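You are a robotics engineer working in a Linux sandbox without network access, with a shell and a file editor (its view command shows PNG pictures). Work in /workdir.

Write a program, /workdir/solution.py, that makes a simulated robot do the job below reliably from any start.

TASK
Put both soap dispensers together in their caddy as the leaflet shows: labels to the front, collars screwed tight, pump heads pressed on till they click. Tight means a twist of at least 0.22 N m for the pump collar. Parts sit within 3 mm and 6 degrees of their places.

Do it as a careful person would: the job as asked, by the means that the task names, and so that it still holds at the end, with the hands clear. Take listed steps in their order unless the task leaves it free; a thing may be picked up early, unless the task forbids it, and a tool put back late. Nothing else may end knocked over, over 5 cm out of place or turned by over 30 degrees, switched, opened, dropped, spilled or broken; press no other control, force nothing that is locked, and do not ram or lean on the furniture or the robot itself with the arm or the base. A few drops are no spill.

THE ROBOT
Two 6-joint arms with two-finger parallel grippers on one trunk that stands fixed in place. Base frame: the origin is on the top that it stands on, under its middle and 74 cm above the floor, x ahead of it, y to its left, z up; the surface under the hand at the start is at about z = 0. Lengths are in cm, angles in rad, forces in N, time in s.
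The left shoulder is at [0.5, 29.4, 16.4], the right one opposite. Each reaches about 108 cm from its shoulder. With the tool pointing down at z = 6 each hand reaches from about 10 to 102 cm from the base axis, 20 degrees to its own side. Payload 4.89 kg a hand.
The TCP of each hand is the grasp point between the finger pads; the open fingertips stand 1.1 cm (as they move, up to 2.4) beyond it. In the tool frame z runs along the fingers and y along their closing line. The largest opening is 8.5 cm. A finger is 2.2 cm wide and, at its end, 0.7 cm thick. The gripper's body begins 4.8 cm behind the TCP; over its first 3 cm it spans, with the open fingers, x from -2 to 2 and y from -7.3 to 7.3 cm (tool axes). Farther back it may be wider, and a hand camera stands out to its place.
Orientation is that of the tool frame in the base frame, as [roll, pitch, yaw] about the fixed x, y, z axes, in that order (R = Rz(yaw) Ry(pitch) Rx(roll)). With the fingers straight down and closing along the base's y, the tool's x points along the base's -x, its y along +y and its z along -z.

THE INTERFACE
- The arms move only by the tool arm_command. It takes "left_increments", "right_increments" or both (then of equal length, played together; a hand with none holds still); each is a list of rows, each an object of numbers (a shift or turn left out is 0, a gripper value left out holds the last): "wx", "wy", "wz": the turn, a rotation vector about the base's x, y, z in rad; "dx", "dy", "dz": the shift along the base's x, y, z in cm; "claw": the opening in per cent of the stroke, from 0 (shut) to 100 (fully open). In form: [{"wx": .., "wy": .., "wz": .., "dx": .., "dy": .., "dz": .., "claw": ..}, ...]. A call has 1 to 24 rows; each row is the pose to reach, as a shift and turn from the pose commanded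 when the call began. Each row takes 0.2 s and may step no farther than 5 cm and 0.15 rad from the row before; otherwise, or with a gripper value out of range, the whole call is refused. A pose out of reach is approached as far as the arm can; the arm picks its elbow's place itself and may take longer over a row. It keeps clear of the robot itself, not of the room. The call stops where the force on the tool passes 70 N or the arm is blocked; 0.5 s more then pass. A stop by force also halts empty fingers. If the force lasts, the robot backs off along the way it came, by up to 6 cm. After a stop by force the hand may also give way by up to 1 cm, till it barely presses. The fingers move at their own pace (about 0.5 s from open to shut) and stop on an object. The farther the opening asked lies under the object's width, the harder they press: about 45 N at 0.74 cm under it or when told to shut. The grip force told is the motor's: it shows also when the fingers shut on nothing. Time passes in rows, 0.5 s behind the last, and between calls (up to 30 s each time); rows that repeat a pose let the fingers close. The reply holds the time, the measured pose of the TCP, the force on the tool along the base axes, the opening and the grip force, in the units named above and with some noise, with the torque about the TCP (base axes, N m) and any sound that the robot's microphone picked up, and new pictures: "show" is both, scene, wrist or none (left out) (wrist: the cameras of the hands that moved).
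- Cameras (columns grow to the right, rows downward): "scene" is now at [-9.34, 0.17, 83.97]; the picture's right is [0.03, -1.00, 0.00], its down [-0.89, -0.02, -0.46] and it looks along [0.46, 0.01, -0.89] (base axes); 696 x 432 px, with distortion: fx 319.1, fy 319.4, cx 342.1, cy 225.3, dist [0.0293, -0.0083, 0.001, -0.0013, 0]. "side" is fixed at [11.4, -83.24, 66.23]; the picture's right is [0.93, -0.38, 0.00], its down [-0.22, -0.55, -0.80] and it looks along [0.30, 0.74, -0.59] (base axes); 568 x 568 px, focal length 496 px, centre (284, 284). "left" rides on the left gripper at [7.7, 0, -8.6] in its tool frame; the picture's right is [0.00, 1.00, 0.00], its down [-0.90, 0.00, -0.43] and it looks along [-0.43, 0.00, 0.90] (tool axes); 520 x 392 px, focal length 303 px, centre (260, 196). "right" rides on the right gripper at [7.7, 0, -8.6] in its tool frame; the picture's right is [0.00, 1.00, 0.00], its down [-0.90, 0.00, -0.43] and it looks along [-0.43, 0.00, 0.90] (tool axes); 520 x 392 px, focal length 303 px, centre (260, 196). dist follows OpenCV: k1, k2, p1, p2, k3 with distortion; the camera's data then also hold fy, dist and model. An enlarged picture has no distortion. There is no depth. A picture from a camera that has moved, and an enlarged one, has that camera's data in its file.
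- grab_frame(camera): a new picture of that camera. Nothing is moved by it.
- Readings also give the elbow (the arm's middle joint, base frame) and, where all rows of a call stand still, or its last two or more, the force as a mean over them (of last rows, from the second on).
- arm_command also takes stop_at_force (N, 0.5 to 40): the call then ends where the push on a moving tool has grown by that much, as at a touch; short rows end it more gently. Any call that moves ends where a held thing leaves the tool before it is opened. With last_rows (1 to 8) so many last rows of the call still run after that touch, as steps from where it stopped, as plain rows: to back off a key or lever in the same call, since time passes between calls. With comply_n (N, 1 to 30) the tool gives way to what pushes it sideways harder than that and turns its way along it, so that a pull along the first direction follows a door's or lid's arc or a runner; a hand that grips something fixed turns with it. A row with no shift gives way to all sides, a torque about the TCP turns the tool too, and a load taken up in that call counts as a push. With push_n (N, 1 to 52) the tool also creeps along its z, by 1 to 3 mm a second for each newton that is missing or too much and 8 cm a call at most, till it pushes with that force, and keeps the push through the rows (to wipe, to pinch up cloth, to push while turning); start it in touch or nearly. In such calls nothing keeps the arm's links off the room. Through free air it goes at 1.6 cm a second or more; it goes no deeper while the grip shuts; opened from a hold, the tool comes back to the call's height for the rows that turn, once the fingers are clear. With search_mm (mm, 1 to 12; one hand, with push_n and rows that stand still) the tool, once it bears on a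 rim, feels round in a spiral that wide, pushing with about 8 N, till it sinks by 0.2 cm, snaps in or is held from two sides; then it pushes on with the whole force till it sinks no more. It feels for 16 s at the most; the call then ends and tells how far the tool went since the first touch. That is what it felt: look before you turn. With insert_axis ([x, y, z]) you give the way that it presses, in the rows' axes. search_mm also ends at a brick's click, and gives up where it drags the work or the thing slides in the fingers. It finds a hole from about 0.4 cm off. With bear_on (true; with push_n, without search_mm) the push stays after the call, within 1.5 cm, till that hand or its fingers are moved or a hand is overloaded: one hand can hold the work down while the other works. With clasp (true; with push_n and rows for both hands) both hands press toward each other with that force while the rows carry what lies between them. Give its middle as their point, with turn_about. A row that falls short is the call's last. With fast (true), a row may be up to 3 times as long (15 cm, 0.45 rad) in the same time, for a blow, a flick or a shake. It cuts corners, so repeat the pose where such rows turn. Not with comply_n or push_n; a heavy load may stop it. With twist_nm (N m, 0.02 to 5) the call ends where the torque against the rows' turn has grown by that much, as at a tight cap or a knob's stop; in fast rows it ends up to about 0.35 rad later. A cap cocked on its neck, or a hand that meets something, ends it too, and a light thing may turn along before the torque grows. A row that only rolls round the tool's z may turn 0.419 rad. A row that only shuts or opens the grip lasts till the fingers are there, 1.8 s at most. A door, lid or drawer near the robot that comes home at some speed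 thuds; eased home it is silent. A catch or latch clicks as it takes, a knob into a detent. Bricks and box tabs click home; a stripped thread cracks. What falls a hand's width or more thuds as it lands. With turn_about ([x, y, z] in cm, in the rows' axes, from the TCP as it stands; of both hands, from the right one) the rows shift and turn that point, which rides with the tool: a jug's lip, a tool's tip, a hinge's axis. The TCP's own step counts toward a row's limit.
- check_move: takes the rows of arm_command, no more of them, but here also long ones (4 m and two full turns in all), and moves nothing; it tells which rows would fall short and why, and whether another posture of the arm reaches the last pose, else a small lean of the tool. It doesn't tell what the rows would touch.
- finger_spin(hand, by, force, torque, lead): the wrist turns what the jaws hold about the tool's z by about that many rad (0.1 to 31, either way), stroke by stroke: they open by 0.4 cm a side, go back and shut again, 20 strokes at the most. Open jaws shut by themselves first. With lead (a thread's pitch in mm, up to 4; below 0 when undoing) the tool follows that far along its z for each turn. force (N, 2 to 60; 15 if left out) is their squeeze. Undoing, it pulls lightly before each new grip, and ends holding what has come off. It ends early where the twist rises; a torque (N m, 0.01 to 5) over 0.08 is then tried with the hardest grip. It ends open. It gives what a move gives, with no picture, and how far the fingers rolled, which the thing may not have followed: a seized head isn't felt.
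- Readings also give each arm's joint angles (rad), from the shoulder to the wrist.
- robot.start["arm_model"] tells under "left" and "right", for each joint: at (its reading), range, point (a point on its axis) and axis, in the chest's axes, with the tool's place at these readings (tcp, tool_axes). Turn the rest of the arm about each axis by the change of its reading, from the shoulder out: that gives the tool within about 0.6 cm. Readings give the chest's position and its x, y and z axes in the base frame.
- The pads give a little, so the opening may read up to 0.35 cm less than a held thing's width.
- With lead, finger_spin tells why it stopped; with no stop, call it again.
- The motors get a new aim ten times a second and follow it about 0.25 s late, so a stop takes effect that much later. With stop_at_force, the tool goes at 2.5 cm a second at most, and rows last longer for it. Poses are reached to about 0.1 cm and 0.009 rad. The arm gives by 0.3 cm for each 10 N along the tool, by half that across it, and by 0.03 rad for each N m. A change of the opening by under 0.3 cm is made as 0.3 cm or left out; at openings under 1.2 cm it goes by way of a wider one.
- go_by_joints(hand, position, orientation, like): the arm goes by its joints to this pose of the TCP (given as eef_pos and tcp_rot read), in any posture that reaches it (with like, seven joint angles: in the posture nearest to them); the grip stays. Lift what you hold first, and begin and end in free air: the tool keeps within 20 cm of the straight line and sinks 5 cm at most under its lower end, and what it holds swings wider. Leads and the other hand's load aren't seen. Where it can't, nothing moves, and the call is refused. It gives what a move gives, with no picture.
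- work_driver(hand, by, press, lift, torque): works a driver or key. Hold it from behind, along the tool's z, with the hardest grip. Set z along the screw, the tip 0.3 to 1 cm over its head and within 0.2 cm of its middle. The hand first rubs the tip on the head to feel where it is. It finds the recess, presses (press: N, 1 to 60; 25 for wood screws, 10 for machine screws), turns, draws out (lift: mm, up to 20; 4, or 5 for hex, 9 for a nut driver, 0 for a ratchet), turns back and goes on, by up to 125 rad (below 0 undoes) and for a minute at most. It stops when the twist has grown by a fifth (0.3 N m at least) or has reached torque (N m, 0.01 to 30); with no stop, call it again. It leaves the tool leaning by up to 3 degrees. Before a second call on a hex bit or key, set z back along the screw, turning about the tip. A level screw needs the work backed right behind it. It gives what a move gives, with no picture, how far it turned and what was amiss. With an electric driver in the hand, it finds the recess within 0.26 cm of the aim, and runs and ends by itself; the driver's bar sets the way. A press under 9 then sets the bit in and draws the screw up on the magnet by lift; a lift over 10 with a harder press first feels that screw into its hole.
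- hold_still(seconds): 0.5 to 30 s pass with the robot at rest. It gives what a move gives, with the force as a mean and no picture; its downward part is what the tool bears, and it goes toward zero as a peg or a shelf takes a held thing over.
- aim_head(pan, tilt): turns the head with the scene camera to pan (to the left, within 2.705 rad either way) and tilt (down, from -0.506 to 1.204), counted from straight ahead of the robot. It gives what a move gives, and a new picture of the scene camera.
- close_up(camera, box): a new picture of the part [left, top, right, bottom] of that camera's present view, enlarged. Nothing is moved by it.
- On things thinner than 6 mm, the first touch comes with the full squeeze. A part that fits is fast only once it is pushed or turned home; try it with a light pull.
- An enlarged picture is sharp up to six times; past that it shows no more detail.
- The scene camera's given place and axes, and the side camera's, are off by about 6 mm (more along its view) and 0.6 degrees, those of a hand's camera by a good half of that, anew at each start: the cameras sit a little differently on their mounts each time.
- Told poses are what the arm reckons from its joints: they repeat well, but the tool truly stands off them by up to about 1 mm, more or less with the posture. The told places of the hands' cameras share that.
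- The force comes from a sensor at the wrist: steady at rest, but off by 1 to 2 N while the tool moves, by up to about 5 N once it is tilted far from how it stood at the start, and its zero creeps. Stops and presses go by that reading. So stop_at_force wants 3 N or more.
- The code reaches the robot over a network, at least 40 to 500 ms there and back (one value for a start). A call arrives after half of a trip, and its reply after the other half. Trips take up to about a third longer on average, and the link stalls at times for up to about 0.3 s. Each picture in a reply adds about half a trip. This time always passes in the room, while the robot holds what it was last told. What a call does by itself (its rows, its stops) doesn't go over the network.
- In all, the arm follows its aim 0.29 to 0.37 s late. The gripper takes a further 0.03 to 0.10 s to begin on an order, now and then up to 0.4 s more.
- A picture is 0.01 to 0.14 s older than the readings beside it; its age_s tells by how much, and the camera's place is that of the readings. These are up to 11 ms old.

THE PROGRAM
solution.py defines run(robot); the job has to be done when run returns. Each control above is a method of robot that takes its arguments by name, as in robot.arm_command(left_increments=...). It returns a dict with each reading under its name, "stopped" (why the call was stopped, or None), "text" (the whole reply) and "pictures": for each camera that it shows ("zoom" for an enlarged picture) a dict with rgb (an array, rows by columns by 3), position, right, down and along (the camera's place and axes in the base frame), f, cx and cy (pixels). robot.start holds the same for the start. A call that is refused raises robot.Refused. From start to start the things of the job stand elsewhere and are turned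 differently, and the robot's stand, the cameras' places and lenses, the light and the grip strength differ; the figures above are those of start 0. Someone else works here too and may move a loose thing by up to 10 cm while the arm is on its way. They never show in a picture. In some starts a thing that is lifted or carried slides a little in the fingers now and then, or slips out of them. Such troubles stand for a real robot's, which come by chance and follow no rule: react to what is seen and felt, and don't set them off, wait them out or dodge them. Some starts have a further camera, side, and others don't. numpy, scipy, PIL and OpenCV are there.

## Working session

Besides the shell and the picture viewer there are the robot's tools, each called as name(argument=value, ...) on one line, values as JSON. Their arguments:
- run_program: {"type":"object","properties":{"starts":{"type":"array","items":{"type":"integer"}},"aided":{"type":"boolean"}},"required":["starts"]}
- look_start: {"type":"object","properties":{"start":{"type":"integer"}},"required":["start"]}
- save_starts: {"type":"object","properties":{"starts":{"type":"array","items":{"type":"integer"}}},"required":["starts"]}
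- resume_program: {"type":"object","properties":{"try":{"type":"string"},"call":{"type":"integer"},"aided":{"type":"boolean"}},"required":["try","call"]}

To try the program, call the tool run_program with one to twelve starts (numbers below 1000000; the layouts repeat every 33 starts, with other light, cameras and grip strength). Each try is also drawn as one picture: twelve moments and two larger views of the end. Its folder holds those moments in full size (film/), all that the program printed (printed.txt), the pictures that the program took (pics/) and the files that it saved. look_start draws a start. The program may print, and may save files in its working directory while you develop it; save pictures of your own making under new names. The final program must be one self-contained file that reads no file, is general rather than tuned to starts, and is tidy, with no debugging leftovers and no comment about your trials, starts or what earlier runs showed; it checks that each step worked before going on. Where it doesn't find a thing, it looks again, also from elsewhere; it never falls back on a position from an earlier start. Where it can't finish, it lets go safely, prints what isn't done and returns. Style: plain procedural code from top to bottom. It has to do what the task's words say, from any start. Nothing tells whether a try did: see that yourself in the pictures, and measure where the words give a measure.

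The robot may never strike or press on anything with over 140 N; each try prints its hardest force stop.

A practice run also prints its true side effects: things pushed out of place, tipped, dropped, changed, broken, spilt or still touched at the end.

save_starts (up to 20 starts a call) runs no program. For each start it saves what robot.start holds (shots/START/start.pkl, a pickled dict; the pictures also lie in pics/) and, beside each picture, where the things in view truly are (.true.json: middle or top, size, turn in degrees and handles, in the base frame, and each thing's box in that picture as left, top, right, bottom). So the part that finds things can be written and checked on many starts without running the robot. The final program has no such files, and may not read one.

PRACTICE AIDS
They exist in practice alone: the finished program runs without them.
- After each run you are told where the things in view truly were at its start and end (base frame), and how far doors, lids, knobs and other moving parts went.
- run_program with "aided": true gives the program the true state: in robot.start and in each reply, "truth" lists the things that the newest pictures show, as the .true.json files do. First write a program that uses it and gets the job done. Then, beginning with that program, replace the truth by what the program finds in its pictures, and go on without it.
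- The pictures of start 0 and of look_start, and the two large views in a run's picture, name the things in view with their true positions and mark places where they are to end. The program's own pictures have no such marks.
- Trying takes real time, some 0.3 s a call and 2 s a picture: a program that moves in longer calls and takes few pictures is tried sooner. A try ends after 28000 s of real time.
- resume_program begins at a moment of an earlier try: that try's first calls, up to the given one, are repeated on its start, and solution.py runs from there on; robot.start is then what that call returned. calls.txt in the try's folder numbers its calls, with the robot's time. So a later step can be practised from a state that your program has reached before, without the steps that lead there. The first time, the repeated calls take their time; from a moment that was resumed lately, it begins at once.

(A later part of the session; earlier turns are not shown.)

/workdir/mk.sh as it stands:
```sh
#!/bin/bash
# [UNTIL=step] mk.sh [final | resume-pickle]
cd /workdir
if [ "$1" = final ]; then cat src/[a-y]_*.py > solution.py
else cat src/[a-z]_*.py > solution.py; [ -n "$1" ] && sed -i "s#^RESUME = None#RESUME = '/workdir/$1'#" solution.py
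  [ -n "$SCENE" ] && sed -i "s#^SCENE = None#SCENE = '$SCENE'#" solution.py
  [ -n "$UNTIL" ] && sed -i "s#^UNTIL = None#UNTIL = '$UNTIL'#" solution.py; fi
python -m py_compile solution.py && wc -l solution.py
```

```bash
cd /workdir; grep -v "grab_frame\|overview\|close_up\|^     [a-fh-z]" runs/031_start356/log.txt | cut -c1-210 | head -150; cat o1.txt
```

```text
===== install [('bottle', 'green bottle')] call 169 cpu 0 real 291
171 309s L travel<reach_one<inspect<grasp n15  p[23.06 25.59 22.21] tilt50 yaw0 gap8.51 g0 F[ 2.3 -0.5  1.7]  
174 312s L travel<reach_one<inspect<grasp n9  p[ 4.2  25.59 24.91] tilt1 yaw-0 gap8.51 g0 F[ 0.5 -0.3  0. ]  
    recognise green bottle 0.50 at[15.62 22.77  3.35] tilt90.2 yaw-121 err[-0.02  0.19 -0.06] truetilt90 dyaw90
    label False [ 0.   -1.32 -4.93  0.  ] green bottle 0.50 at[15.62 22.77  3.35] tilt90.2 yaw-121 err[-0.02  0.19 -0.06] truetilt90 dyaw90
177 318s L travel<reach_one<inspect<grasp n8  p[14.02 11.34 20.35] tilt47 yaw17 gap8.51 g0 F[ 2.2 -1.1  0. ]  
    recognise green bottle 0.51 at[15.61 22.78  3.4 ] tilt90.2 yaw-121 err[-0.04  0.2  -0.02] truetilt90 dyaw90
    label False [ 0.   -7.07 -5.36  0.  ] green bottle 0.51 at[15.61 22.78  3.4 ] tilt90.2 yaw-121 err[-0.04  0.2  -0.02] truetilt90 dyaw90
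180 332s L travel<hover_over<grasp<fetch n10  p[10.2  17.39 10.61] tilt48 yaw-20 gap7.39 g0 F[ 2.5 -1.5 -0.7]  
    plan 2 left cost33.0 gap7.4 directFalse nearFalse p[11.43 23.91  4.54] z[ 0.14  0.72 -0.68] y[0.36 0.6  0.71]
    recognise green bottle 0.54 at[15.59 22.79  3.42] tilt90.2 yaw-121 err[-0.05  0.21 -0.  ] truetilt90 dyaw90
    label False [  0.   -10.62  -5.3    0.  ] green bottle 0.54 at[15.59 22.79  3.42] tilt90.2 yaw-121 err[-0.05  0.21 -0.  ] truetilt90 dyaw90
183 345s L travel<hover_over<grasp<fetch n2  p[ 8.21 18.74 10.68] tilt46 yaw-20 gap7.39 g0 F[ 2.  -1.  -0.9]  
    plan 2 left cost32.5 gap7.4 directFalse nearTrue p[ 9.37 25.18  4.57] z[ 0.13  0.72 -0.68] y[0.36 0.61 0.71]
184 349s L feel<grasp<fetch<install n19 {'stop_at_force': 8} p[ 9.35 25.18  4.58] tilt47 yaw-20 gap7.39 g0 F[ 1.8 -1.4 -1.2]  
185 350s L set_gap<take_hold<grasp<fetch n1  p[ 9.34 25.18  4.58] tilt47 yaw-20 gap5.39 g23 F[ 1.7 -1.6 -0.8]  
186 352s L glide<rise<lift<fetch n1  p[ 9.3  25.19  5.56] tilt47 yaw-20 gap5.39 g23 F[ 1.7 -0.9 -3.2]  
187 353s L glide<lift<fetch<install n2  p[ 8.79 22.26  8.26] tilt47 yaw-20 gap5.39 g22 F[ 1.9 -0.4 -3. ]  
    grip [-6.82  0.09 -0.16] axis [ 0.97 -0.    0.26] green bottle 0.47 at[15.09 19.86  7.21] tilt90.2 yaw-121 err[-0.05  0.07 -0.  ] truetilt90 dyaw90
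190 359s L travel<reach_one<set_down<fetch n19  p[17.96 -4.16  7.64] tilt15 yaw-90 gap5.39 g22 F[ 0.5 -0.8 -1.6]  
191 362s L feel<set_down<fetch<install n15 {'stop_at_force': 4} p[17.87 -4.16  4.57] tilt15 yaw-90 gap5.39 g23 F[ 0.8 -1.3 -1.7] STOP stopped in row 15 (left hand): touch 
192 364s L set_gap<let_go<set_down<fetch n1  p[17.87 -4.16  4.58] tilt15 yaw-90 gap6.64 g0 F[ 0.5 -1.1 -0.1]  
193 365s L glide<set_down<fetch<install n3  p[17.85 -5.67 10.36] tilt15 yaw-90 gap6.64 g0 F[ 0.5 -0.7 -0.9]  
195 368s L travel<reach_one<inspect<grasp n10  p[30.85 -1.02 20.93] tilt37 yaw-94 gap8.51 g0 F[ 2.1 -0.5  1. ]  
198 373s L travel<reach_one<inspect<grasp n15  p[16.38  3.06 23.7 ] tilt26 yaw-5 gap8.51 g0 F[ 0.7 -0.2 -0.2]  
    recognise green bottle 0.50 at[ 17.92 -10.79   2.66] tilt90.0 yaw-180 err[ 0.02  0.06 -0.04] truetilt90 dyaw-180
    label False [ 0.   -5.17 -1.57  0.  ] green bottle 0.50 at[ 17.92 -10.79   2.66] tilt90.0 yaw-180 err[ 0.02  0.06 -0.04] truetilt90 dyaw-180
201 380s L park<travel<reach_one<inspect n16  p[39.97 46.04 42.02] tilt0 yaw-0 gap8.51 g0 F[ 0.  -0.5 -0.1]  
203 384s R travel<reach_one<inspect<grasp n11  p[ 21.1  -19.52  19.61] tilt46 yaw17 gap8.51 g0 F[ 1.7 -0.8  1. ]  
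    recognise green bottle 0.55 at[ 17.87 -10.79   2.66] tilt90.0 yaw180 err[ 0.    0.06 -0.04] truetilt90 dyaw180
    label False [ 0.   -8.66 -1.58  0.  ] green bottle 0.55 at[ 17.87 -10.79   2.66] tilt90.0 yaw180 err[ 0.    0.06 -0.04] truetilt90 dyaw180
206 391s L park<travel<hover_over<grasp n7  p[40.98 28.01 53.94] tilt0 yaw0 gap8.51 g0 F[ 0.2 -0.5 -0.6]  
208 396s R travel<hover_over<grasp<fetch n20  p[17.96  4.5   7.42] tilt60 yaw90 gap7.44 g0 F[ 0.   3.4 -0.4]  
    plan 2 right cost6.9 gap7.4 directTrue nearFalse p[17.91 -3.34  2.92] z[-0.   -0.87 -0.5 ] y[-1.    0.01 -0.  ]
    recognise green bottle 0.00 at[ 17.68 -10.52   2.66] tilt90.0 yaw178 err[ 6.36 -2.58 -0.04] truetilt90 dyaw85
## 396 s: the green bottle is not where it was seen
210 399s R back_off n3  p[17.95  9.69 10.36] tilt60 yaw90 gap7.44 g0 F[-0.3  3.  -0.3]  
     green bottle 0.40 at[11.13 -7.72  3.02] tilt92.3 yaw-44 err[-0.04 -0.08  0.09] truetilt90 dyaw-40
    spare head 0.15 at[ 65.27 -58.8   -0.  ] tilt0.0 yaw-45 err[ 31.6  -40.23  -1.  ] truetilt0 dyaw135
    spare seal 0.17 at[43.95 -1.03 -0.  ] tilt0.0 yaw0 err[ 28.05 -15.33  -0.  ] truetilt0 dyaw-28
    spare sleeve 0.20 at[46.55 -3.56 -0.  ] tilt0.0 yaw0 err[ 2.75 -2.46 -0.  ] truetilt0 dyaw-12
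    cpu 59 corr {'left': array([ 0.1 ,  0.33,  0.25, -0.23, -0.08, -0.08]), 'right': array([ 0.09, -0.02, -0.17,  0.02,  0.35,  0.07])}
235 452s L travel<reach_one<inspect<grasp n7  p[27.66 -2.16 17.83] tilt65 yaw0 gap8.51 g0 F[ 3.4 -0.5  0.9]  
238 455s L travel<reach_one<inspect<grasp n9  p[14.17  7.23 22.83] tilt35 yaw-11 gap8.51 g0 F[1.4 0.3 0.2]  
    recognise green bottle 0.49 at[10.77 -7.6   2.42] tilt88.6 yaw137 err[-0.15  0.05 -0.15] truetilt90 dyaw141
    label False [ 0.    0.   -6.16 -2.66] green bottle 0.49 at[10.77 -7.6   2.42] tilt88.6 yaw137 err[-0.15  0.05 -0.15] truetilt90 dyaw141
241 462s L park<travel<reach_one<inspect n15  p[39.94 45.98 42.05] tilt0 yaw0 gap8.51 g0 F[ 0.7 -0.8 -0.5]  
243 466s R travel<reach_one<inspect<grasp n14  p[ 13.99 -11.47  22.67] tilt35 yaw11 gap8.51 g0 F[ 0.9 -0.3  1. ]  
    recognise green bottle 0.49 at[10.97 -7.63  2.42] tilt89.2 yaw90 err[-0.06  0.02 -0.2 ] truetilt90 dyaw94
    label False [  0.     0.   -10.7   -2.26] green bottle 0.49 at[10.97 -7.63  2.42] tilt89.2 yaw90 err[-0.06  0.02 -0.2 ] truetilt90 dyaw94
246 476s R travel<hover_over<grasp<fetch n16  p[18.99  6.14 10.65] tilt47 yaw102 gap3.81 g0 F[0.7 2.2 0.1]  
    plan 1 right cost22.6 gap3.8 directFalse nearFalse p[12.81  3.88  4.48] z[-0.68 -0.25 -0.69] y[-0.71 -0.01  0.71]
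    recognise green bottle 0.49 at[10.98 -7.64  2.47] tilt89.4 yaw66 err[-0.06  0.01 -0.18] truetilt90 dyaw70
    label False [  0.     0.   -14.05  -5.57] green bottle 0.49 at[10.98 -7.64  2.47] tilt89.4 yaw66 err[-0.06  0.01 -0.18] truetilt90 dyaw70
249 483s R travel<hover_over<grasp<fetch n2  p[18.98  6.26 10.61] tilt46 yaw101 gap3.81 g0 F[0.9 2.2 0.3]  
    plan 1 right cost21.9 gap3.8 directFalse nearTrue p[12.81  3.88  4.49] z[-0.68 -0.26 -0.69] y[-0.71 -0.01  0.71]
250 488s R feel<grasp<fetch<install n20 {'stop_at_force': 8} p[12.74  3.84  4.52] tilt46 yaw101 gap3.81 g0 F[ 0.8  2.5 -0.3]  
251 489s R set_gap<take_hold<grasp<fetch n1  p[12.76  3.85  4.54] tilt47 yaw101 gap2.55 g19 F[0.2 2.5 3.8]  
252 490s R glide<rise<lift<fetch n1  p[12.78  3.83  5.46] tilt47 yaw101 gap2.53 g18 F[ 0.8  2.  -1. ]  
253 492s R glide<lift<fetch<install n2  p[15.52  4.85  8.23] tilt47 yaw101 gap2.44 g16 F[ 0.5  2.5 -1.1]  
    grip [ 8.11 -0.13  9.82] axis [-0.79  0.   -0.61] green bottle 0.42 at[10.42 -5.47  2.78] tilt73.6 yaw82 err[-0.08  0.04 -0.03] truetilt71 dyaw-87
256 494s R travel<reach_one<set_down<fetch n20  p[15.55  4.86 14.74] tilt47 yaw101 gap2.05 g0 F[0.7 2.4 0. ] STOP stopped in row 2 (right hand): the held thing left the tool 
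## 494 s: the green bottle slipped out of the fingers
     green bottle 0.25 at[11.96  3.1   2.73] tilt89.6 yaw-14 err[-0.45 -1.96  0.07] truetilt90 dyaw-4
    spare head 0.22 at[11.54  4.33  0.  ] tilt0.0 yaw-79 err[-22.4   13.14  -1.  ] truetilt0 dyaw29
    spare seal 0.25 at[10.92  3.58  0.  ] tilt0.0 yaw1 err[ -4.98 -10.72   0.  ] truetilt0 dyaw-27
    spare seal 0.18 at[43.92 -1.1   0.  ] tilt0.0 yaw0 err[ 28.02 -15.4    0.  ] truetilt0 dyaw-28
    spare sleeve 0.17 at[11.43  4.31 -0.  ] tilt0.0 yaw1 err[-8.37  0.91 -0.  ] truetilt0 dyaw-97
    spare sleeve 0.15 at[46.67 -3.46 -0.  ] tilt0.0 yaw-1 err[ 2.87 -2.36 -0.  ] truetilt0 dyaw-13
    cpu 97 corr {'left': array([ 0.1 ,  0.33,  0.25, -0.23, -0.08, -0.08]), 'right': array([ 0.09, -0.02, -0.17,  0.02,  0.35,  0.07])}
278 538s L travel<reach_one<inspect<grasp n7  p[27.68 -2.59 17.75] tilt65 yaw-0 gap8.51 g0 F[ 3.4 -0.1  0.4]  
281 541s L travel<reach_one<inspect<grasp n9  p[14.15  6.82 22.95] tilt35 yaw-11 gap8.51 g0 F[ 1.3 -0.2  0. ]  
    recognise green bottle 0.52 at[10.27 -5.9   2.66] tilt90.0 yaw71 err[-0.07  0.15 -0.04] truetilt90 dyaw81
    label False [ 0.    0.   -5.27 -2.77] green bottle 0.52 at[10.27 -5.9   2.66] tilt90.0 yaw71 err[-0.07  0.15 -0.04] truetilt90 dyaw81
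284 548s L park<travel<reach_one<inspect n15  p[40.03 45.98 41.96] tilt0 yaw0 gap8.51 g0 F[-0.1 -0.5 -0.5]  
286 552s R travel<reach_one<inspect<grasp n13  p[ 14.55 -14.71  19.66] tilt46 yaw17 gap8.51 g0 F[ 2.  -0.8  1.3]  
    recognise green bottle 0.56 at[10.34 -5.95  2.66] tilt90.0 yaw-16 err[-0.04  0.11 -0.04] truetilt90 dyaw-6
    label False [ 0.    0.   -8.26 -2.59] green bottle 0.56 at[10.34 -5.95  2.66] tilt90.0 yaw-16 err[-0.04  0.11 -0.04] truetilt90 dyaw-6
289 560s R park<travel<hover_over<grasp n14  p[ 39.96 -46.04  41.97] tilt0 yaw-0 gap8.51 g0 F[-0.6  0.9 -0.7]  
291 565s L travel<hover_over<grasp<fetch n18  p[17.22 11.37  9.2 ] tilt53 yaw-74 gap3.76 g0 F[2.8 0.2 0.4]  
    plan 1 left cost14.7 gap3.8 directFalse nearFalse p[13.05  5.67  3.64] z[-0.48 -0.63 -0.61] y[ 0.85 -0.16 -0.5 ]
    recognise green bottle 0.49 at[10.36 -5.98  2.66] tilt90.0 yaw45 err[-0.01  0.08 -0.03] truetilt90 dyaw55
    label False [ 0.    0.   -8.11 -2.35] green bottle 0.49 at[10.36 -5.98  2.66] tilt90.0 yaw45 err[-0.01  0.08 -0.03] truetilt90 dyaw55
294 573s L travel<hover_over<grasp<fetch n2  p[17.5  11.35  9.18] tilt52 yaw-74 gap3.76 g0 F[ 1.5  0.1 -0.3]  
    plan 1 left cost13.2 gap3.8 directFalse nearTrue p[13.09  5.64  3.64] z[-0.48 -0.63 -0.61] y[ 0.85 -0.16 -0.5 ]
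295 578s L feel<grasp<fetch<install n20 {'stop_at_force': 8} p[13.11  5.64  3.62] tilt52 yaw-74 gap3.76 g0 F[1.4 0.6 0.8]  
296 580s L set_gap<take_hold<grasp<fetch n1  p[13.12  5.65  3.63] tilt52 yaw-74 gap2.73 g25 F[1.1 0.6 0.6]  
297 580s L glide<rise<lift<fetch n1  p[13.04  5.65  4.53] tilt52 yaw-74 gap2.73 g25 F[ 1.6  0.2 -1.8]  
298 582s L glide<lift<fetch<install n2  p[14.98  8.1   7.02] tilt52 yaw-74 gap2.73 g24 F[ 1.5  0.4 -2. ]  
    grip [-7.76  0.07  9.7 ] axis [ 0.68  0.   -0.73] green bottle 0.53 at[12.11 -3.92  5.72] tilt88.0 yaw75 err[-0.05 -0.29 -0.18] truetilt90 dyaw135
301 588s L travel<reach_one<set_down<fetch n20  p[18.88 -3.44 31.  ] tilt44 yaw11 gap2.73 g25 F[ 1.7  0.1 -0.9]  
302 590s L travel<reach_one<set_down<fetch n6  p[18.9  -5.59 15.65] tilt43 yaw30 gap2.73 g25 F[ 1.9 -0.1 -1.3]  
303 594s L feel<set_down<fetch<install n15 {'stop_at_force': 4} p[18.8  -5.68 12.29] tilt43 yaw30 gap2.73 g25 F[ 1.6 -0.1 -0.7]  
304 595s L set_gap<let_go<set_down<fetch n1  p[18.81 -5.67 12.28] tilt43 yaw30 gap3.96 g0 F[2.  0.1 0.6]  
305 596s L glide<set_down<fetch<install n3  p[22.33 -3.6  16.74] tilt43 yaw30 gap3.96 g0 F[1.3 0.  0.2]  
307 599s L travel<reach_one<inspect<grasp n8  p[21.15  3.25 25.63] tilt35 yaw-11 gap8.51 g0 F[0.9 0.  0.2]  
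310 604s L park<travel<reach_one<inspect n15  p[40.02 45.98 42.05] tilt0 yaw-0 gap8.51 g0 F[ 0.3 -1.1 -0.1]  
312 607s R travel<reach_one<inspect<grasp n11  p[ 21.15 -20.41  22.52] tilt46 yaw17 gap8.51 g0 F[ 1.2 -0.5  1.5]  
    recognise green bottle 0.55 at[18.45 -5.95 -0.  ] tilt0.0 yaw180 err[ 0.05  0.05 -0.05] truetilt0 dyaw-90
    label True [ 3.75  0.   -1.93  0.  ] green bottle 0.55 at[18.45 -5.95 -0.  ] tilt0.0 yaw-90 err[ 0.05  0.05 -0.05] truetilt0 dyaw-0
315 612s R travel<hover_over<grasp<fetch n15  p[18.46 -5.94 16.5 ] tilt0 yaw90 gap7.44 g0 F[-0.2  0.6  0.4]  
    plan 3 right cost0.7 gap7.4 directTrue nearFalse p[18.45 -5.95  7.51] z[-0.  0. -1.] y[-1.  0.  0.]
    recognise green bottle 0.48 at[18.43 -5.99 -0.  ] tilt0.0 yaw-91 err[ 0.03  0.01 -0.05] truetilt0 dyaw-1
    label True [ 3.98  0.   -1.94  0.  ] green bottle 0.48 at[18.43 -5.99 -0.  ] tilt0.0 yaw-91 err[ 0.03  0.01 -0.05] truetilt0 dyaw-1
318 614s R travel<hover_over<grasp<fetch n2  p[18.47 -5.97 16.48] tilt0 yaw89 gap7.44 g0 F[-0.3  0.7  0.2]  
    plan 3 right cost-0.8 gap7.4 directTrue nearTrue p[18.43 -5.99  7.51] z[-0.  0. -1.] y[-1.    0.02  0.  ]
319 618s R feel<grasp<fetch<install n20 {'stop_at_force': 8} p[18.41 -5.96  7.53] tilt0 yaw89 gap7.44 g0 F[-0.4  0.9 -0.3]  
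320 620s R set_gap<take_hold<grasp<fetch n1  p[18.4  -5.96  7.55] tilt0 yaw89 gap5.43 g23 F[-1.3  0.6  1. ]  
321 621s R glide<rise<lift<fetch n2  p[18.38 -5.99 10.7 ] tilt0 yaw89 gap5.43 g23 F[-0.6  0.3 -1.7]  
322 622s R glide<lift<fetch<install n2  p[18.35 -6.02 14.72] tilt0 yaw89 gap5.43 g23 F[ 0.   0.8 -1.7]  
324 626s R travel<reach_one<put_on<install n16  p[33.15  2.84 18.18] tilt1 yaw11 gap5.43 g23 F[-0.4  0.6 -1.4]  
    grip [0.11 0.01 7.5 ] axis [ 0.01 -0.   -1.  ] green bottle 0.45 at[33.03  2.77 10.68] tilt0.6 yaw-169 err[-0.02 -0.02  0.03] truetilt0 dyaw-1
    caddy [-0.11 -0.11] caddy 0.34 at[31.71  9.14 -0.  ] tilt0.0 yaw-169 err[-0.09 -0.06 -0.  ] truetilt0 dyaw0
    seat True [0.45, 0.34] caddy 0.54 at[31.71  9.14 -0.  ] tilt0.0 yaw-169 err[-0.09 -0.06 -0.  ] truetilt0 dyaw0
327 629s R glide<put_on<install n2  p[32.76  4.64 13.74] tilt1 yaw11 gap5.43 g23 F[-0.6  0.7 -1.5]  
328 630s R glide<put_on<install n1  p[32.85  4.69 11.83] tilt1 yaw11 gap5.43 g23 F[-0.1  0.7 -1.7]  
329 635s R feel<put_on<install n20 {'stop_at_force': 5} p[32.81  4.68  8.98] tilt1 yaw11 gap5.43 g23 F[-0.3  0.4 -1.5]  
330 637s R feel<put_on<install n6 {'stop_at_force': 5} p[32.79  4.65  8.35] tilt1 yaw11 gap5.43 g24 F[0.1 0.3 0.3] STOP stopped in row 6 (right hand): touch 
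331 638s R set_gap<let_go<install n1  p[32.79  4.65  8.34] tilt1 yaw11 gap6.64 g0 F[-0.1  0.4 -0.2]  
332 639s R glide<rise<install n3  p[32.75  4.65 14.35] tilt1 yaw11 gap6.64 g0 F[-0.7  0.6 -0.1]  
334 642s R travel<reach_one<is_home<install n6  p[24.77  3.07 21.99] tilt0 yaw11 gap8.51 g0 F[-0.4  0.7  0.1]  
    label True [3.92 0.   0.   0.  ] green bottle 0.52 at[32.73  4.62  0.8 ] tilt0.0 yaw-167 err[ 0.03  0.02 -0.05] truetilt0 dyaw1
    home True [ 0.12 -0.01 -0.  ] green bottle 0.52 at[32.73  4.62  0.8 ] tilt0.0 yaw-167 err[ 0.03  0.02 -0.05] truetilt0 dyaw1
## 642 s: the bottle is fitted (green bottle)
GIVEN UP
cpu 116
030_start330#0  gr 41 | am 36 | in 42 40 | he 43 41 | co 52 48 | se 52 50 F13 | sl 37 33 F18  31s
030_start331#0  gr 39 | am 47 | in 45 39 | he 43 42 F16 | co 51 40 | se 57 38 | sl 43 34 F15  33s
030_start335#0  gr 46 | am 30(e0.5 dt0) | in 49 42 | he 46 39 F13 | co 56 48 F15 | se 54 51 | sl 41 36  26s
030_start338#0  gr 51 | am 41 | in 48 38 | he 41 38 | co 44 41 | se 57 56 F16 | sl 34 26 F15  30s
030_start339#0  gr 34 F14 | am 38 | in 47 46 | he 41 40 F18 | co 45 41 | se 60 53 F15 | sl 45 37  23s
030_start342#0  gr 47 | am 44 | in 45 42 | he 46 45 F15 | co 55 49 F16 | se 54 54 F17 | sl 45 38 F15  26s
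030_start346#0  gr 48 | am 43 | in 44 42 | he 43 42 | co 53 49 F18 | se 53 51 F16 | sl 40 36  22s
030_start347#0  gr 47 | am 49 | in 44 40 | he 46 44 | co 49 44 F14 | se 59 54 F17 | sl 37 24 F21  29s
030_start347#1  he 46 46 | sl 28 F19  10s
030_start354#0  gr 61 | am 41 | in 44 37 | he 43 42 F15 | co 50 50 | se 56 53 F14 | sl 34 31 F14  28s
030_start356#0  gr 47 46 | am 45 | in 47 45 | he 46 44 F13 | co 51 45 | se 61 49 F14 | sl 43 32 F21  31s
030_start356#1  gr 51 | in 48 40 | he 46 40 F17 | co 51 43 | se 62 50 F17 | sl 44 35  19s
030_start358#0  gr 27(e1.0 dt6) F17 | am 37 | in 41 32 | he 39 36 F15 | co 51 46 | se!! 49 F20 F16 | sl!! 25 F20 F14  37s
030_start358#1  in 46 30 | he 39 35 F14 | co 51 44 | se 29 F21 | sl!! 46 F24 23  22s
030_start362#0  gr 53 53 | am 40 | in 49 40 | he 44 41 F15 | co 52 41 | se 56 33 F15 | sl 46 32 F17  24s
```

```bash
cd /workdir; SCENE=drop ./mk.sh
```

```text
1919 solution.py
```

run_program(starts=[333,337,340,343,345,349], aided=true)

```text
start 333: the program ran to its end; ended at 357 s after 205 calls; force stops 0; side effects: none; picture: runs/032_start333/film.png
truly, at the start (base frame, cm): soap caddy middle [35.5, 14.4, 1.8], turned -102.0 degrees; hand soap bottle middle [19.9, 40.8, 5.7], turned -94.0 degrees; neck seal middle [23.3, 22.6, 0.4], turned 36.0 degrees; pump insert middle [42.5, -5.6, 8.1], turned -91.0 degrees; stem sleeve middle [24.2, 17.1, 0.6], turned -30.0 degrees; dish soap bottle middle [33.0, 32.6, 6.7], turned 76.0 degrees; neck seal middle [22.8, 7.6, 0.4], turned 170.0 degrees; pump insert middle [42.2, -14.6, 8.1], turned -91.0 degrees; stem sleeve middle [26.3, -25.5, 0.6], turned 177.0 degrees; pump collar middle [27.0, -1.7, 2.0], turned -91.0 degrees; pump head middle [33.6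, -5.4, 2.1], turned -91.0 degrees; pump collar middle [26.7, -17.7, 2.0], turned -91.0 degrees; pump head middle [33.4, -14.4, 2.1], turned -91.0 degrees; leaflet middle [58.0, 13.6, 13.3], turned -91.0 degrees; pump board middle [34.8, -9.9, 5.7], turned -91.0 degrees; napkin middle [37.2, -38.3, 2.7], its own corners [[41.1, -38.1, 0.6], [45.0, -44.4, 2.5], [28.7, -51.2, 0.7], [29.4, -26.4, 4.4]], 36% lying open
truly, at the end (base frame, cm): soap caddy middle [35.5, 14.4, 1.8], turned -102.0 degrees; hand soap bottle middle [19.9, 40.8, 5.7], turned -94.0 degrees; neck seal middle [16.8, 24.0, 0.4], turned 32.0 degrees; pump insert middle [42.5, -5.6, 8.1], turned -91.0 degrees; stem sleeve middle [24.3, 20.6, 0.7], turned 21.0 degrees; dish soap bottle middle [33.0, 32.6, 6.7], turned 76.0 degrees; neck seal middle [22.8, 7.6, 0.4], turned 170.0 degrees; pump insert middle [42.3, -14.6, 8.1], turned -80.0 degrees; stem sleeve middle [26.3, -25.5, 0.6], turned 177.0 degrees; pump collar middle [27.0, -1.7, 2.0], turned -91.0 degrees; pump head middle [31.4, -5.3, 1.9], turned -80.0 degrees; pump collar middle [25.6, -17.9, 2.0], turned -91.0 degrees; pump head middle [34.1, -16.1, 2.1], turned -100.0 degrees; bottle board middle [33.1, 38.9, 0.7], turned -104.0 degrees; pump board middle [34.8, -9.9, 5.7], turned -91.0 degrees; leaflet middle [58.0, 13.6, 13.3], turned -91.0 degrees
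  the sleeve is not where it was seen
  the sleeve is not where it was seen
  the sleeve is not where it was seen
FAILED sleeve [0]

start 337: the program ran to its end; ended at 441 s after 213 calls; force stops 0; side effects: none; picture: runs/032_start337/film.png
truly, at the start (base frame, cm): soap caddy middle [36.3, 10.5, 1.8], turned -74.0 degrees; hand soap bottle middle [22.8, 16.1, 5.7], turned 125.0 degrees; neck seal middle [39.9, 36.3, 1.4], turned -15.0 degrees; pump insert middle [43.5, -10.5, 8.1], turned -90.0 degrees; stem sleeve middle [22.1, -7.1, 0.6], turned -106.0 degrees; dish soap bottle middle [42.9, 46.1, 5.7], turned 137.0 degrees; neck seal middle [20.2, 25.8, 0.4], turned 103.0 degrees; pump insert middle [43.5, -19.5, 8.1], turned -90.0 degrees; stem sleeve middle [23.0, 5.9, 0.6], turned -84.0 degrees; pump collar middle [28.0, -7.0, 2.0], turned -90.0 degrees; pump head middle [35.0, -11.6, 2.1], turned 98.0 degrees; pump collar middle [28.0, -23.0, 2.0], turned -90.0 degrees; pump head middle [34.6, -19.5, 2.1], turned -90.0 degrees; leaflet middle [58.1, 10.6, 13.3], turned -89.0 degrees; pump board middle [36.0, -15.0, 5.7], turned -90.0 degrees; bottle board middle [35.3, 32.6, 0.7], turned -92.0 degrees
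truly, at the end (base frame, cm): soap caddy middle [36.3, 10.5, 1.8], turned -74.0 degrees; hand soap bottle middle [22.8, 16.1, 5.7], turned 125.0 degrees; neck seal middle [27.0, 8.9, 0.4], turned -106.0 degrees; pump insert middle [43.6, -10.5, 8.1], turned 120.0 degrees; stem sleeve middle [19.6, -9.3, 0.6], turned -106.0 degrees; dish soap bottle middle [42.9, 46.1, 5.7], turned 137.0 degrees; neck seal middle [20.2, 25.8, 0.4], turned 103.0 degrees; pump insert middle [43.5, -19.6, 8.1], turned -90.0 degrees; stem sleeve middle [23.0, 5.9, 0.6], turned -84.0 degrees; pump collar middle [27.4, -7.6, 2.0], turned -93.0 degrees; pump head middle [34.6, -12.3, 1.9], turned 98.0 degrees; pump collar middle [28.0, -23.0, 2.0], turned -90.0 degrees; pump head middle [34.1, -15.8, 2.1], turned -36.0 degrees; pump board middle [36.0, -15.1, 5.7], turned -90.0 degrees; leaflet middle [58.1, 10.6, 13.3], turned -89.0 degrees; napkin middle [37.2, -43.3, 2.7], its own corners [[41.1, -43.1, 0.6], [45.0, -49.4, 2.5], [28.7, -56.2, 0.7], [29.4, -31.4, 4.4]], 36% lying open
OK seal [180] 121
OK insert [91] 67

start 340: the program ran to its end; ended at 857 s after 421 calls; force stops 0; side effects: none; picture: runs/032_start340/film.png
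truly, at the start (base frame, cm): soap caddy middle [28.5, -4.4, 1.8], turned -79.0 degrees; hand soap bottle middle [15.4, 17.7, 5.7], turned -144.0 degrees; neck seal middle [29.1, 22.4, 1.4], turned -69.0 degrees; pump insert middle [38.5, -25.5, 8.1], turned -90.0 degrees; stem sleeve middle [39.5, -15.0, 0.6], turned 7.0 degrees; dish soap bottle middle [32.2, 14.3, 6.7], turned -120.0 degrees; neck seal middle [26.0, 37.9, 0.4], turned -98.0 degrees; pump insert middle [38.5, -34.5, 8.1], turned -90.0 degrees; stem sleeve middle [15.8, -13.2, 0.6], turned 83.0 degrees; pump collar middle [22.3, -20.5, 2.0], turned -100.0 degrees; pump head middle [29.7, -25.5, 2.1], turned -90.0 degrees; pump collar middle [23.0, -38.0, 2.0], turned -90.0 degrees; pump head middle [29.7, -34.5, 2.1], turned -90.0 degrees; leaflet middle [53.7, -7.4, 13.3], turned -92.0 degrees; pump board middle [31.0, -30.0, 5.7], turned -90.0 degrees; bottle board middle [30.0, 19.0, 0.7], turned -90.0 degrees
truly, at the end (base frame, cm): soap caddy middle [28.5, -4.4, 1.8], turned -79.0 degrees; hand soap bottle middle [15.4, 17.7, 5.7], turned -144.0 degrees; neck seal middle [29.1, 22.4, 1.4], turned -69.0 degrees; pump insert middle [40.3, -26.3, 1.7], turned -119.0 degrees; stem sleeve middle [39.1, -15.3, 0.6], turned 5.0 degrees; dish soap bottle middle [32.2, 14.3, 6.7], turned -120.0 degrees; neck seal middle [25.3, 38.5, 0.4], turned -98.0 degrees; pump insert middle [38.5, -34.5, 8.1], turned -90.0 degrees; stem sleeve middle [15.8, -13.2, 0.6], turned 83.0 degrees; pump collar middle [22.3, -20.5, 2.0], turned -100.0 degrees; pump head middle [17.2, -10.1, 1.1], turned -35.0 degrees; pump collar middle [22.2, -37.2, 2.0], turned -86.0 degrees; pump head middle [49.6, 24.0,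 1.1], turned 93.0 degrees; bottle board middle [30.0, 19.0, 0.7], turned -90.0 degrees; leaflet middle [53.7, -7.4, 13.3], turned -92.0 degrees; napkin middle [32.3, -58.3, 2.7], its own corners [[36.1, -58.1, 0.6], [40.0, -64.4, 2.5], [23.7, -71.2, 0.7], [24.4, -46.4, 4.4]], 36% lying open
  the sleeve is not where it was seen
  the sleeve is not where it was seen
  the sleeve is not where it was seen
FAILED sleeve [96]
  the seal is not where it was seen
  the seal is not where it was seen
  the seal is not where it was seen
FAILED seal [0]
OK head [72, 180] 81
  the head is not where it was seen
  the head is not where it was seen
OK head [180] 262

start 343: the program ran to its end; ended at 644 s after 342 calls; force stops 0; side effects: soap pump0 is still touched; picture: runs/032_start343/film.png
truly, at the start (base frame, cm): soap caddy middle [33.4, 14.5, 1.8], turned -100.0 degrees; hand soap bottle middle [40.0, 53.5, 5.7], turned -80.0 degrees; neck seal middle [38.1, 31.6, 1.4], turned -53.0 degrees; pump insert middle [43.5, -5.5, 8.1], turned -90.0 degrees; stem sleeve middle [34.4, -23.2, 0.6], turned -115.0 degrees; dish soap bottle middle [18.8, 37.7, 6.1], turned 141.0 degrees; neck seal middle [27.9, 38.5, 1.4], turned 24.0 degrees; pump insert middle [43.5, -14.5, 8.1], turned -90.0 degrees; stem sleeve middle [24.6, 24.3, 0.6], turned -100.0 degrees; pump collar middle [28.0, -2.0, 2.0], turned -90.0 degrees; pump head middle [34.6, -5.5, 2.1], turned -90.0 degrees; pump collar middle [28.0, -18.0, 2.0], turned -90.0 degrees; pump head middle [34.6, -14.5, 2.1], turned -90.0 degrees; leaflet middle [58.6, 12.5, 13.3], turned -91.0 degrees; pump board middle [36.0, -10.0, 5.7], turned -90.0 degrees; napkin middle [37.2, -38.3, 2.7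], its own corners [[41.1, -38.1, 0.6], [45.0, -44.4, 2.5], [28.7, -51.2, 0.7], [29.4, -26.4, 4.4]], 36% lying open
truly, at the end (base frame, cm): soap caddy middle [33.4, 14.5, 1.8], turned -100.0 degrees; hand soap bottle middle [40.0, 53.5, 5.7], turned -80.0 degrees; neck seal middle [36.5, 34.0, 1.4], turned -51.0 degrees; pump insert middle [42.0, -5.4, 28.1], turned -85.0 degrees; stem sleeve middle [34.4, -23.2, 0.6], turned -115.0 degrees; dish soap bottle middle [18.8, 37.7, 6.1], turned 141.0 degrees; neck seal middle [27.9, 38.5, 1.4], turned 24.0 degrees; pump insert middle [37.4, -10.1, 1.9], turned 158.0 degrees; stem sleeve middle [24.0, 25.2, 0.6], turned -83.0 degrees; pump collar middle [26.4, -2.6, 2.0], turned -87.0 degrees; pump head middle [15.6, 4.2, 0.9], turned -109.0 degrees; pump collar middle [26.2, -20.1, 2.0], turned -87.0 degrees; pump head middle [18.4, 10.1, 1.0], turned -86.0 degrees; pump board middle [34.7, -10.3, 5.7], turned -87.0 degrees; leaflet middle [58.6, 12.5, 13.3], turned -91.0 degrees; napkin middle [37.2, -38.3, 2.7], its own corners [[41.1, -38.1, 0.6], [45.0, -44.4, 2.5], [28.7, -51.2, 0.7], [29.4, -26.4, 4.4]], 36% lying open
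  the head is not where it was seen
  the head is not where it was seen
  the head is not where it was seen
FAILED head [180, 180]
  no clear way was found
  no clear way was found
  no clear way was found
FAILED insert [88]

start 345: the program ran to its end; ended at 440 s after 220 calls; force stops 0; side effects: none; picture: runs/032_start345/film.png
truly, at the start (base frame, cm): soap caddy middle [36.9, 4.2, 1.8], turned -106.0 degrees; hand soap bottle middle [22.3, 24.6, 5.7], turned 97.0 degrees; neck seal middle [26.2, 9.9, 0.4], turned 68.0 degrees; pump insert middle [43.1, -15.3, 8.1], turned -89.0 degrees; stem sleeve middle [26.0, 5.8, 0.6], turned -7.0 degrees; dish soap bottle middle [38.6, 29.2, 6.7], turned 30.0 degrees; neck seal middle [49.5, 30.3, 0.4], turned 81.0 degrees; pump insert middle [43.2, -24.3, 8.1], turned -89.0 degrees; stem sleeve middle [39.5, -9.7, 1.6], turned -136.0 degrees; pump collar middle [27.6, -12.0, 2.0], turned -89.0 degrees; pump head middle [34.2, -15.4, 2.1], turned -89.0 degrees; pump collar middle [27.8, -28.0, 2.0], turned -89.0 degrees; pump head middle [34.4, -24.4, 2.1], turned -89.0 degrees; leaflet middle [58.5, 5.5, 13.3], turned -93.0 degrees; pump board middle [35.7, -19.9, 5.7], turned -89.0 degrees; bottle board middle [35.5, 27.4, 0.7], turned -88.0 degrees
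truly, at the end (base frame, cm): soap caddy middle [36.9, 4.2, 1.8], turned -106.0 degrees; hand soap bottle middle [22.3, 24.6, 5.7], turned 97.0 degrees; neck seal middle [22.7, 8.9, 0.4], turned 71.0 degrees; pump insert middle [43.1, -15.3, 8.1], turned -89.0 degrees; stem sleeve middle [24.8, 5.1, 0.6], turned -14.0 degrees; dish soap bottle middle [38.6, 29.2, 6.7], turned 30.0 degrees; neck seal middle [49.5, 30.3, 0.4], turned 81.0 degrees; pump insert middle [45.9, 8.5, 0.9], turned -13.0 degrees; stem sleeve middle [39.5, -9.7, 1.6], turned -136.0 degrees; pump collar middle [27.6, -12.0, 2.0], turned -89.0 degrees; pump head middle [22.8, -3.6, 1.1], turned -64.0 degrees; pump collar middle [26.5, -28.4, 2.0], turned -87.0 degrees; pump head middle [17.2, -1.9, 1.1], turned -146.0 degrees; pump board middle [35.7, -19.9, 5.7], turned -89.0 degrees; bottle board middle [35.5, 27.4, 0.7], turned -88.0 degrees; leaflet middle [58.5, 5.5, 13.3], turned -93.0 degrees
OK head [70, 18] 143
OK head [18] 44

start 349: the program ran to its end; ended at 673 s after 326 calls; force stops 0; side effects: soap pump1 is still touched; picture: runs/032_start349/film.png
truly, at the start (base frame, cm): soap caddy middle [34.7, -2.4, 1.8], turned -93.0 degrees; hand soap bottle middle [32.5, 14.3, 6.7], turned -145.0 degrees; neck seal middle [45.1, 7.6, 0.4], turned -9.0 degrees; pump insert middle [42.8, -20.7, 8.1], turned -91.0 degrees; stem sleeve middle [21.5, -6.6, 0.6], turned -120.0 degrees; dish soap bottle middle [18.5, 4.8, 5.7], turned -38.0 degrees; neck seal middle [25.5, 22.8, 1.4], turned -106.0 degrees; pump insert middle [42.7, -29.7, 8.1], turned -91.0 degrees; stem sleeve middle [19.4, -12.9, 0.6], turned -103.0 degrees; pump collar middle [27.4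, -16.9, 2.0], turned -91.0 degrees; pump head middle [34.0, -20.5, 2.1], turned -91.0 degrees; pump collar middle [27.1, -32.9, 2.0], turned -91.0 degrees; pump head middle [33.8, -29.5, 2.1], turned -91.0 degrees; leaflet middle [59.2, -0.2, 13.3], turned -93.0 degrees; napkin middle [37.3, -53.3, 2.7], its own corners [[41.1, -53.1, 0.6], [45.0, -59.4, 2.5], [28.7, -66.2, 0.7], [29.4, -41.4, 4.4]], 36% lying open; linen basket middle [37.0, -55.5, 3.3], turned -90.0 degrees
truly, at the end (base frame, cm): soap caddy middle [34.7, -2.4, 1.8], turned -93.0 degrees; hand soap bottle middle [32.5, 14.3, 6.7], turned -145.0 degrees; neck seal middle [45.1, 7.6, 0.4], turned -9.0 degrees; pump insert middle [42.8, -20.7, 8.1], turned -91.0 degrees; stem sleeve middle [20.1, -6.4, 0.6], turned -130.0 degrees; dish soap bottle middle [18.5, 4.8, 5.7], turned -38.0 degrees; neck seal middle [24.9, 21.7, 1.4], turned -99.0 degrees; pump insert middle [29.7, -28.4, 9.0], turned 32.0 degrees; stem sleeve middle [19.4, -12.9, 0.6], turned -103.0 degrees; pump collar middle [26.7, -16.2, 2.0], turned -87.0 degrees; pump head middle [43.8, -0.6, 1.1], turned -65.0 degrees; pump collar middle [27.1, -32.9, 2.0], turned -91.0 degrees; pump head middle [23.3, 1.2, 1.1], turned -150.0 degrees; pump board middle [35.3, -25.0, 5.7], turned -91.0 degrees; napkin middle [37.3, -53.3, 2.7], its own corners [[41.1, -53.1, 0.6], [45.0, -59.4, 2.5], [28.7, -66.2, 0.7], [29.4, -41.4, 4.4]], 36% lying open; linen basket middle [37.0, -55.5, 3.3], turned -90.0 degrees
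  the head is not where it was seen
OK head [180, 71] 247
OK head [0] 133
  no clear way was found
  no clear way was found
  no clear way was found
FAILED insert [85]
```

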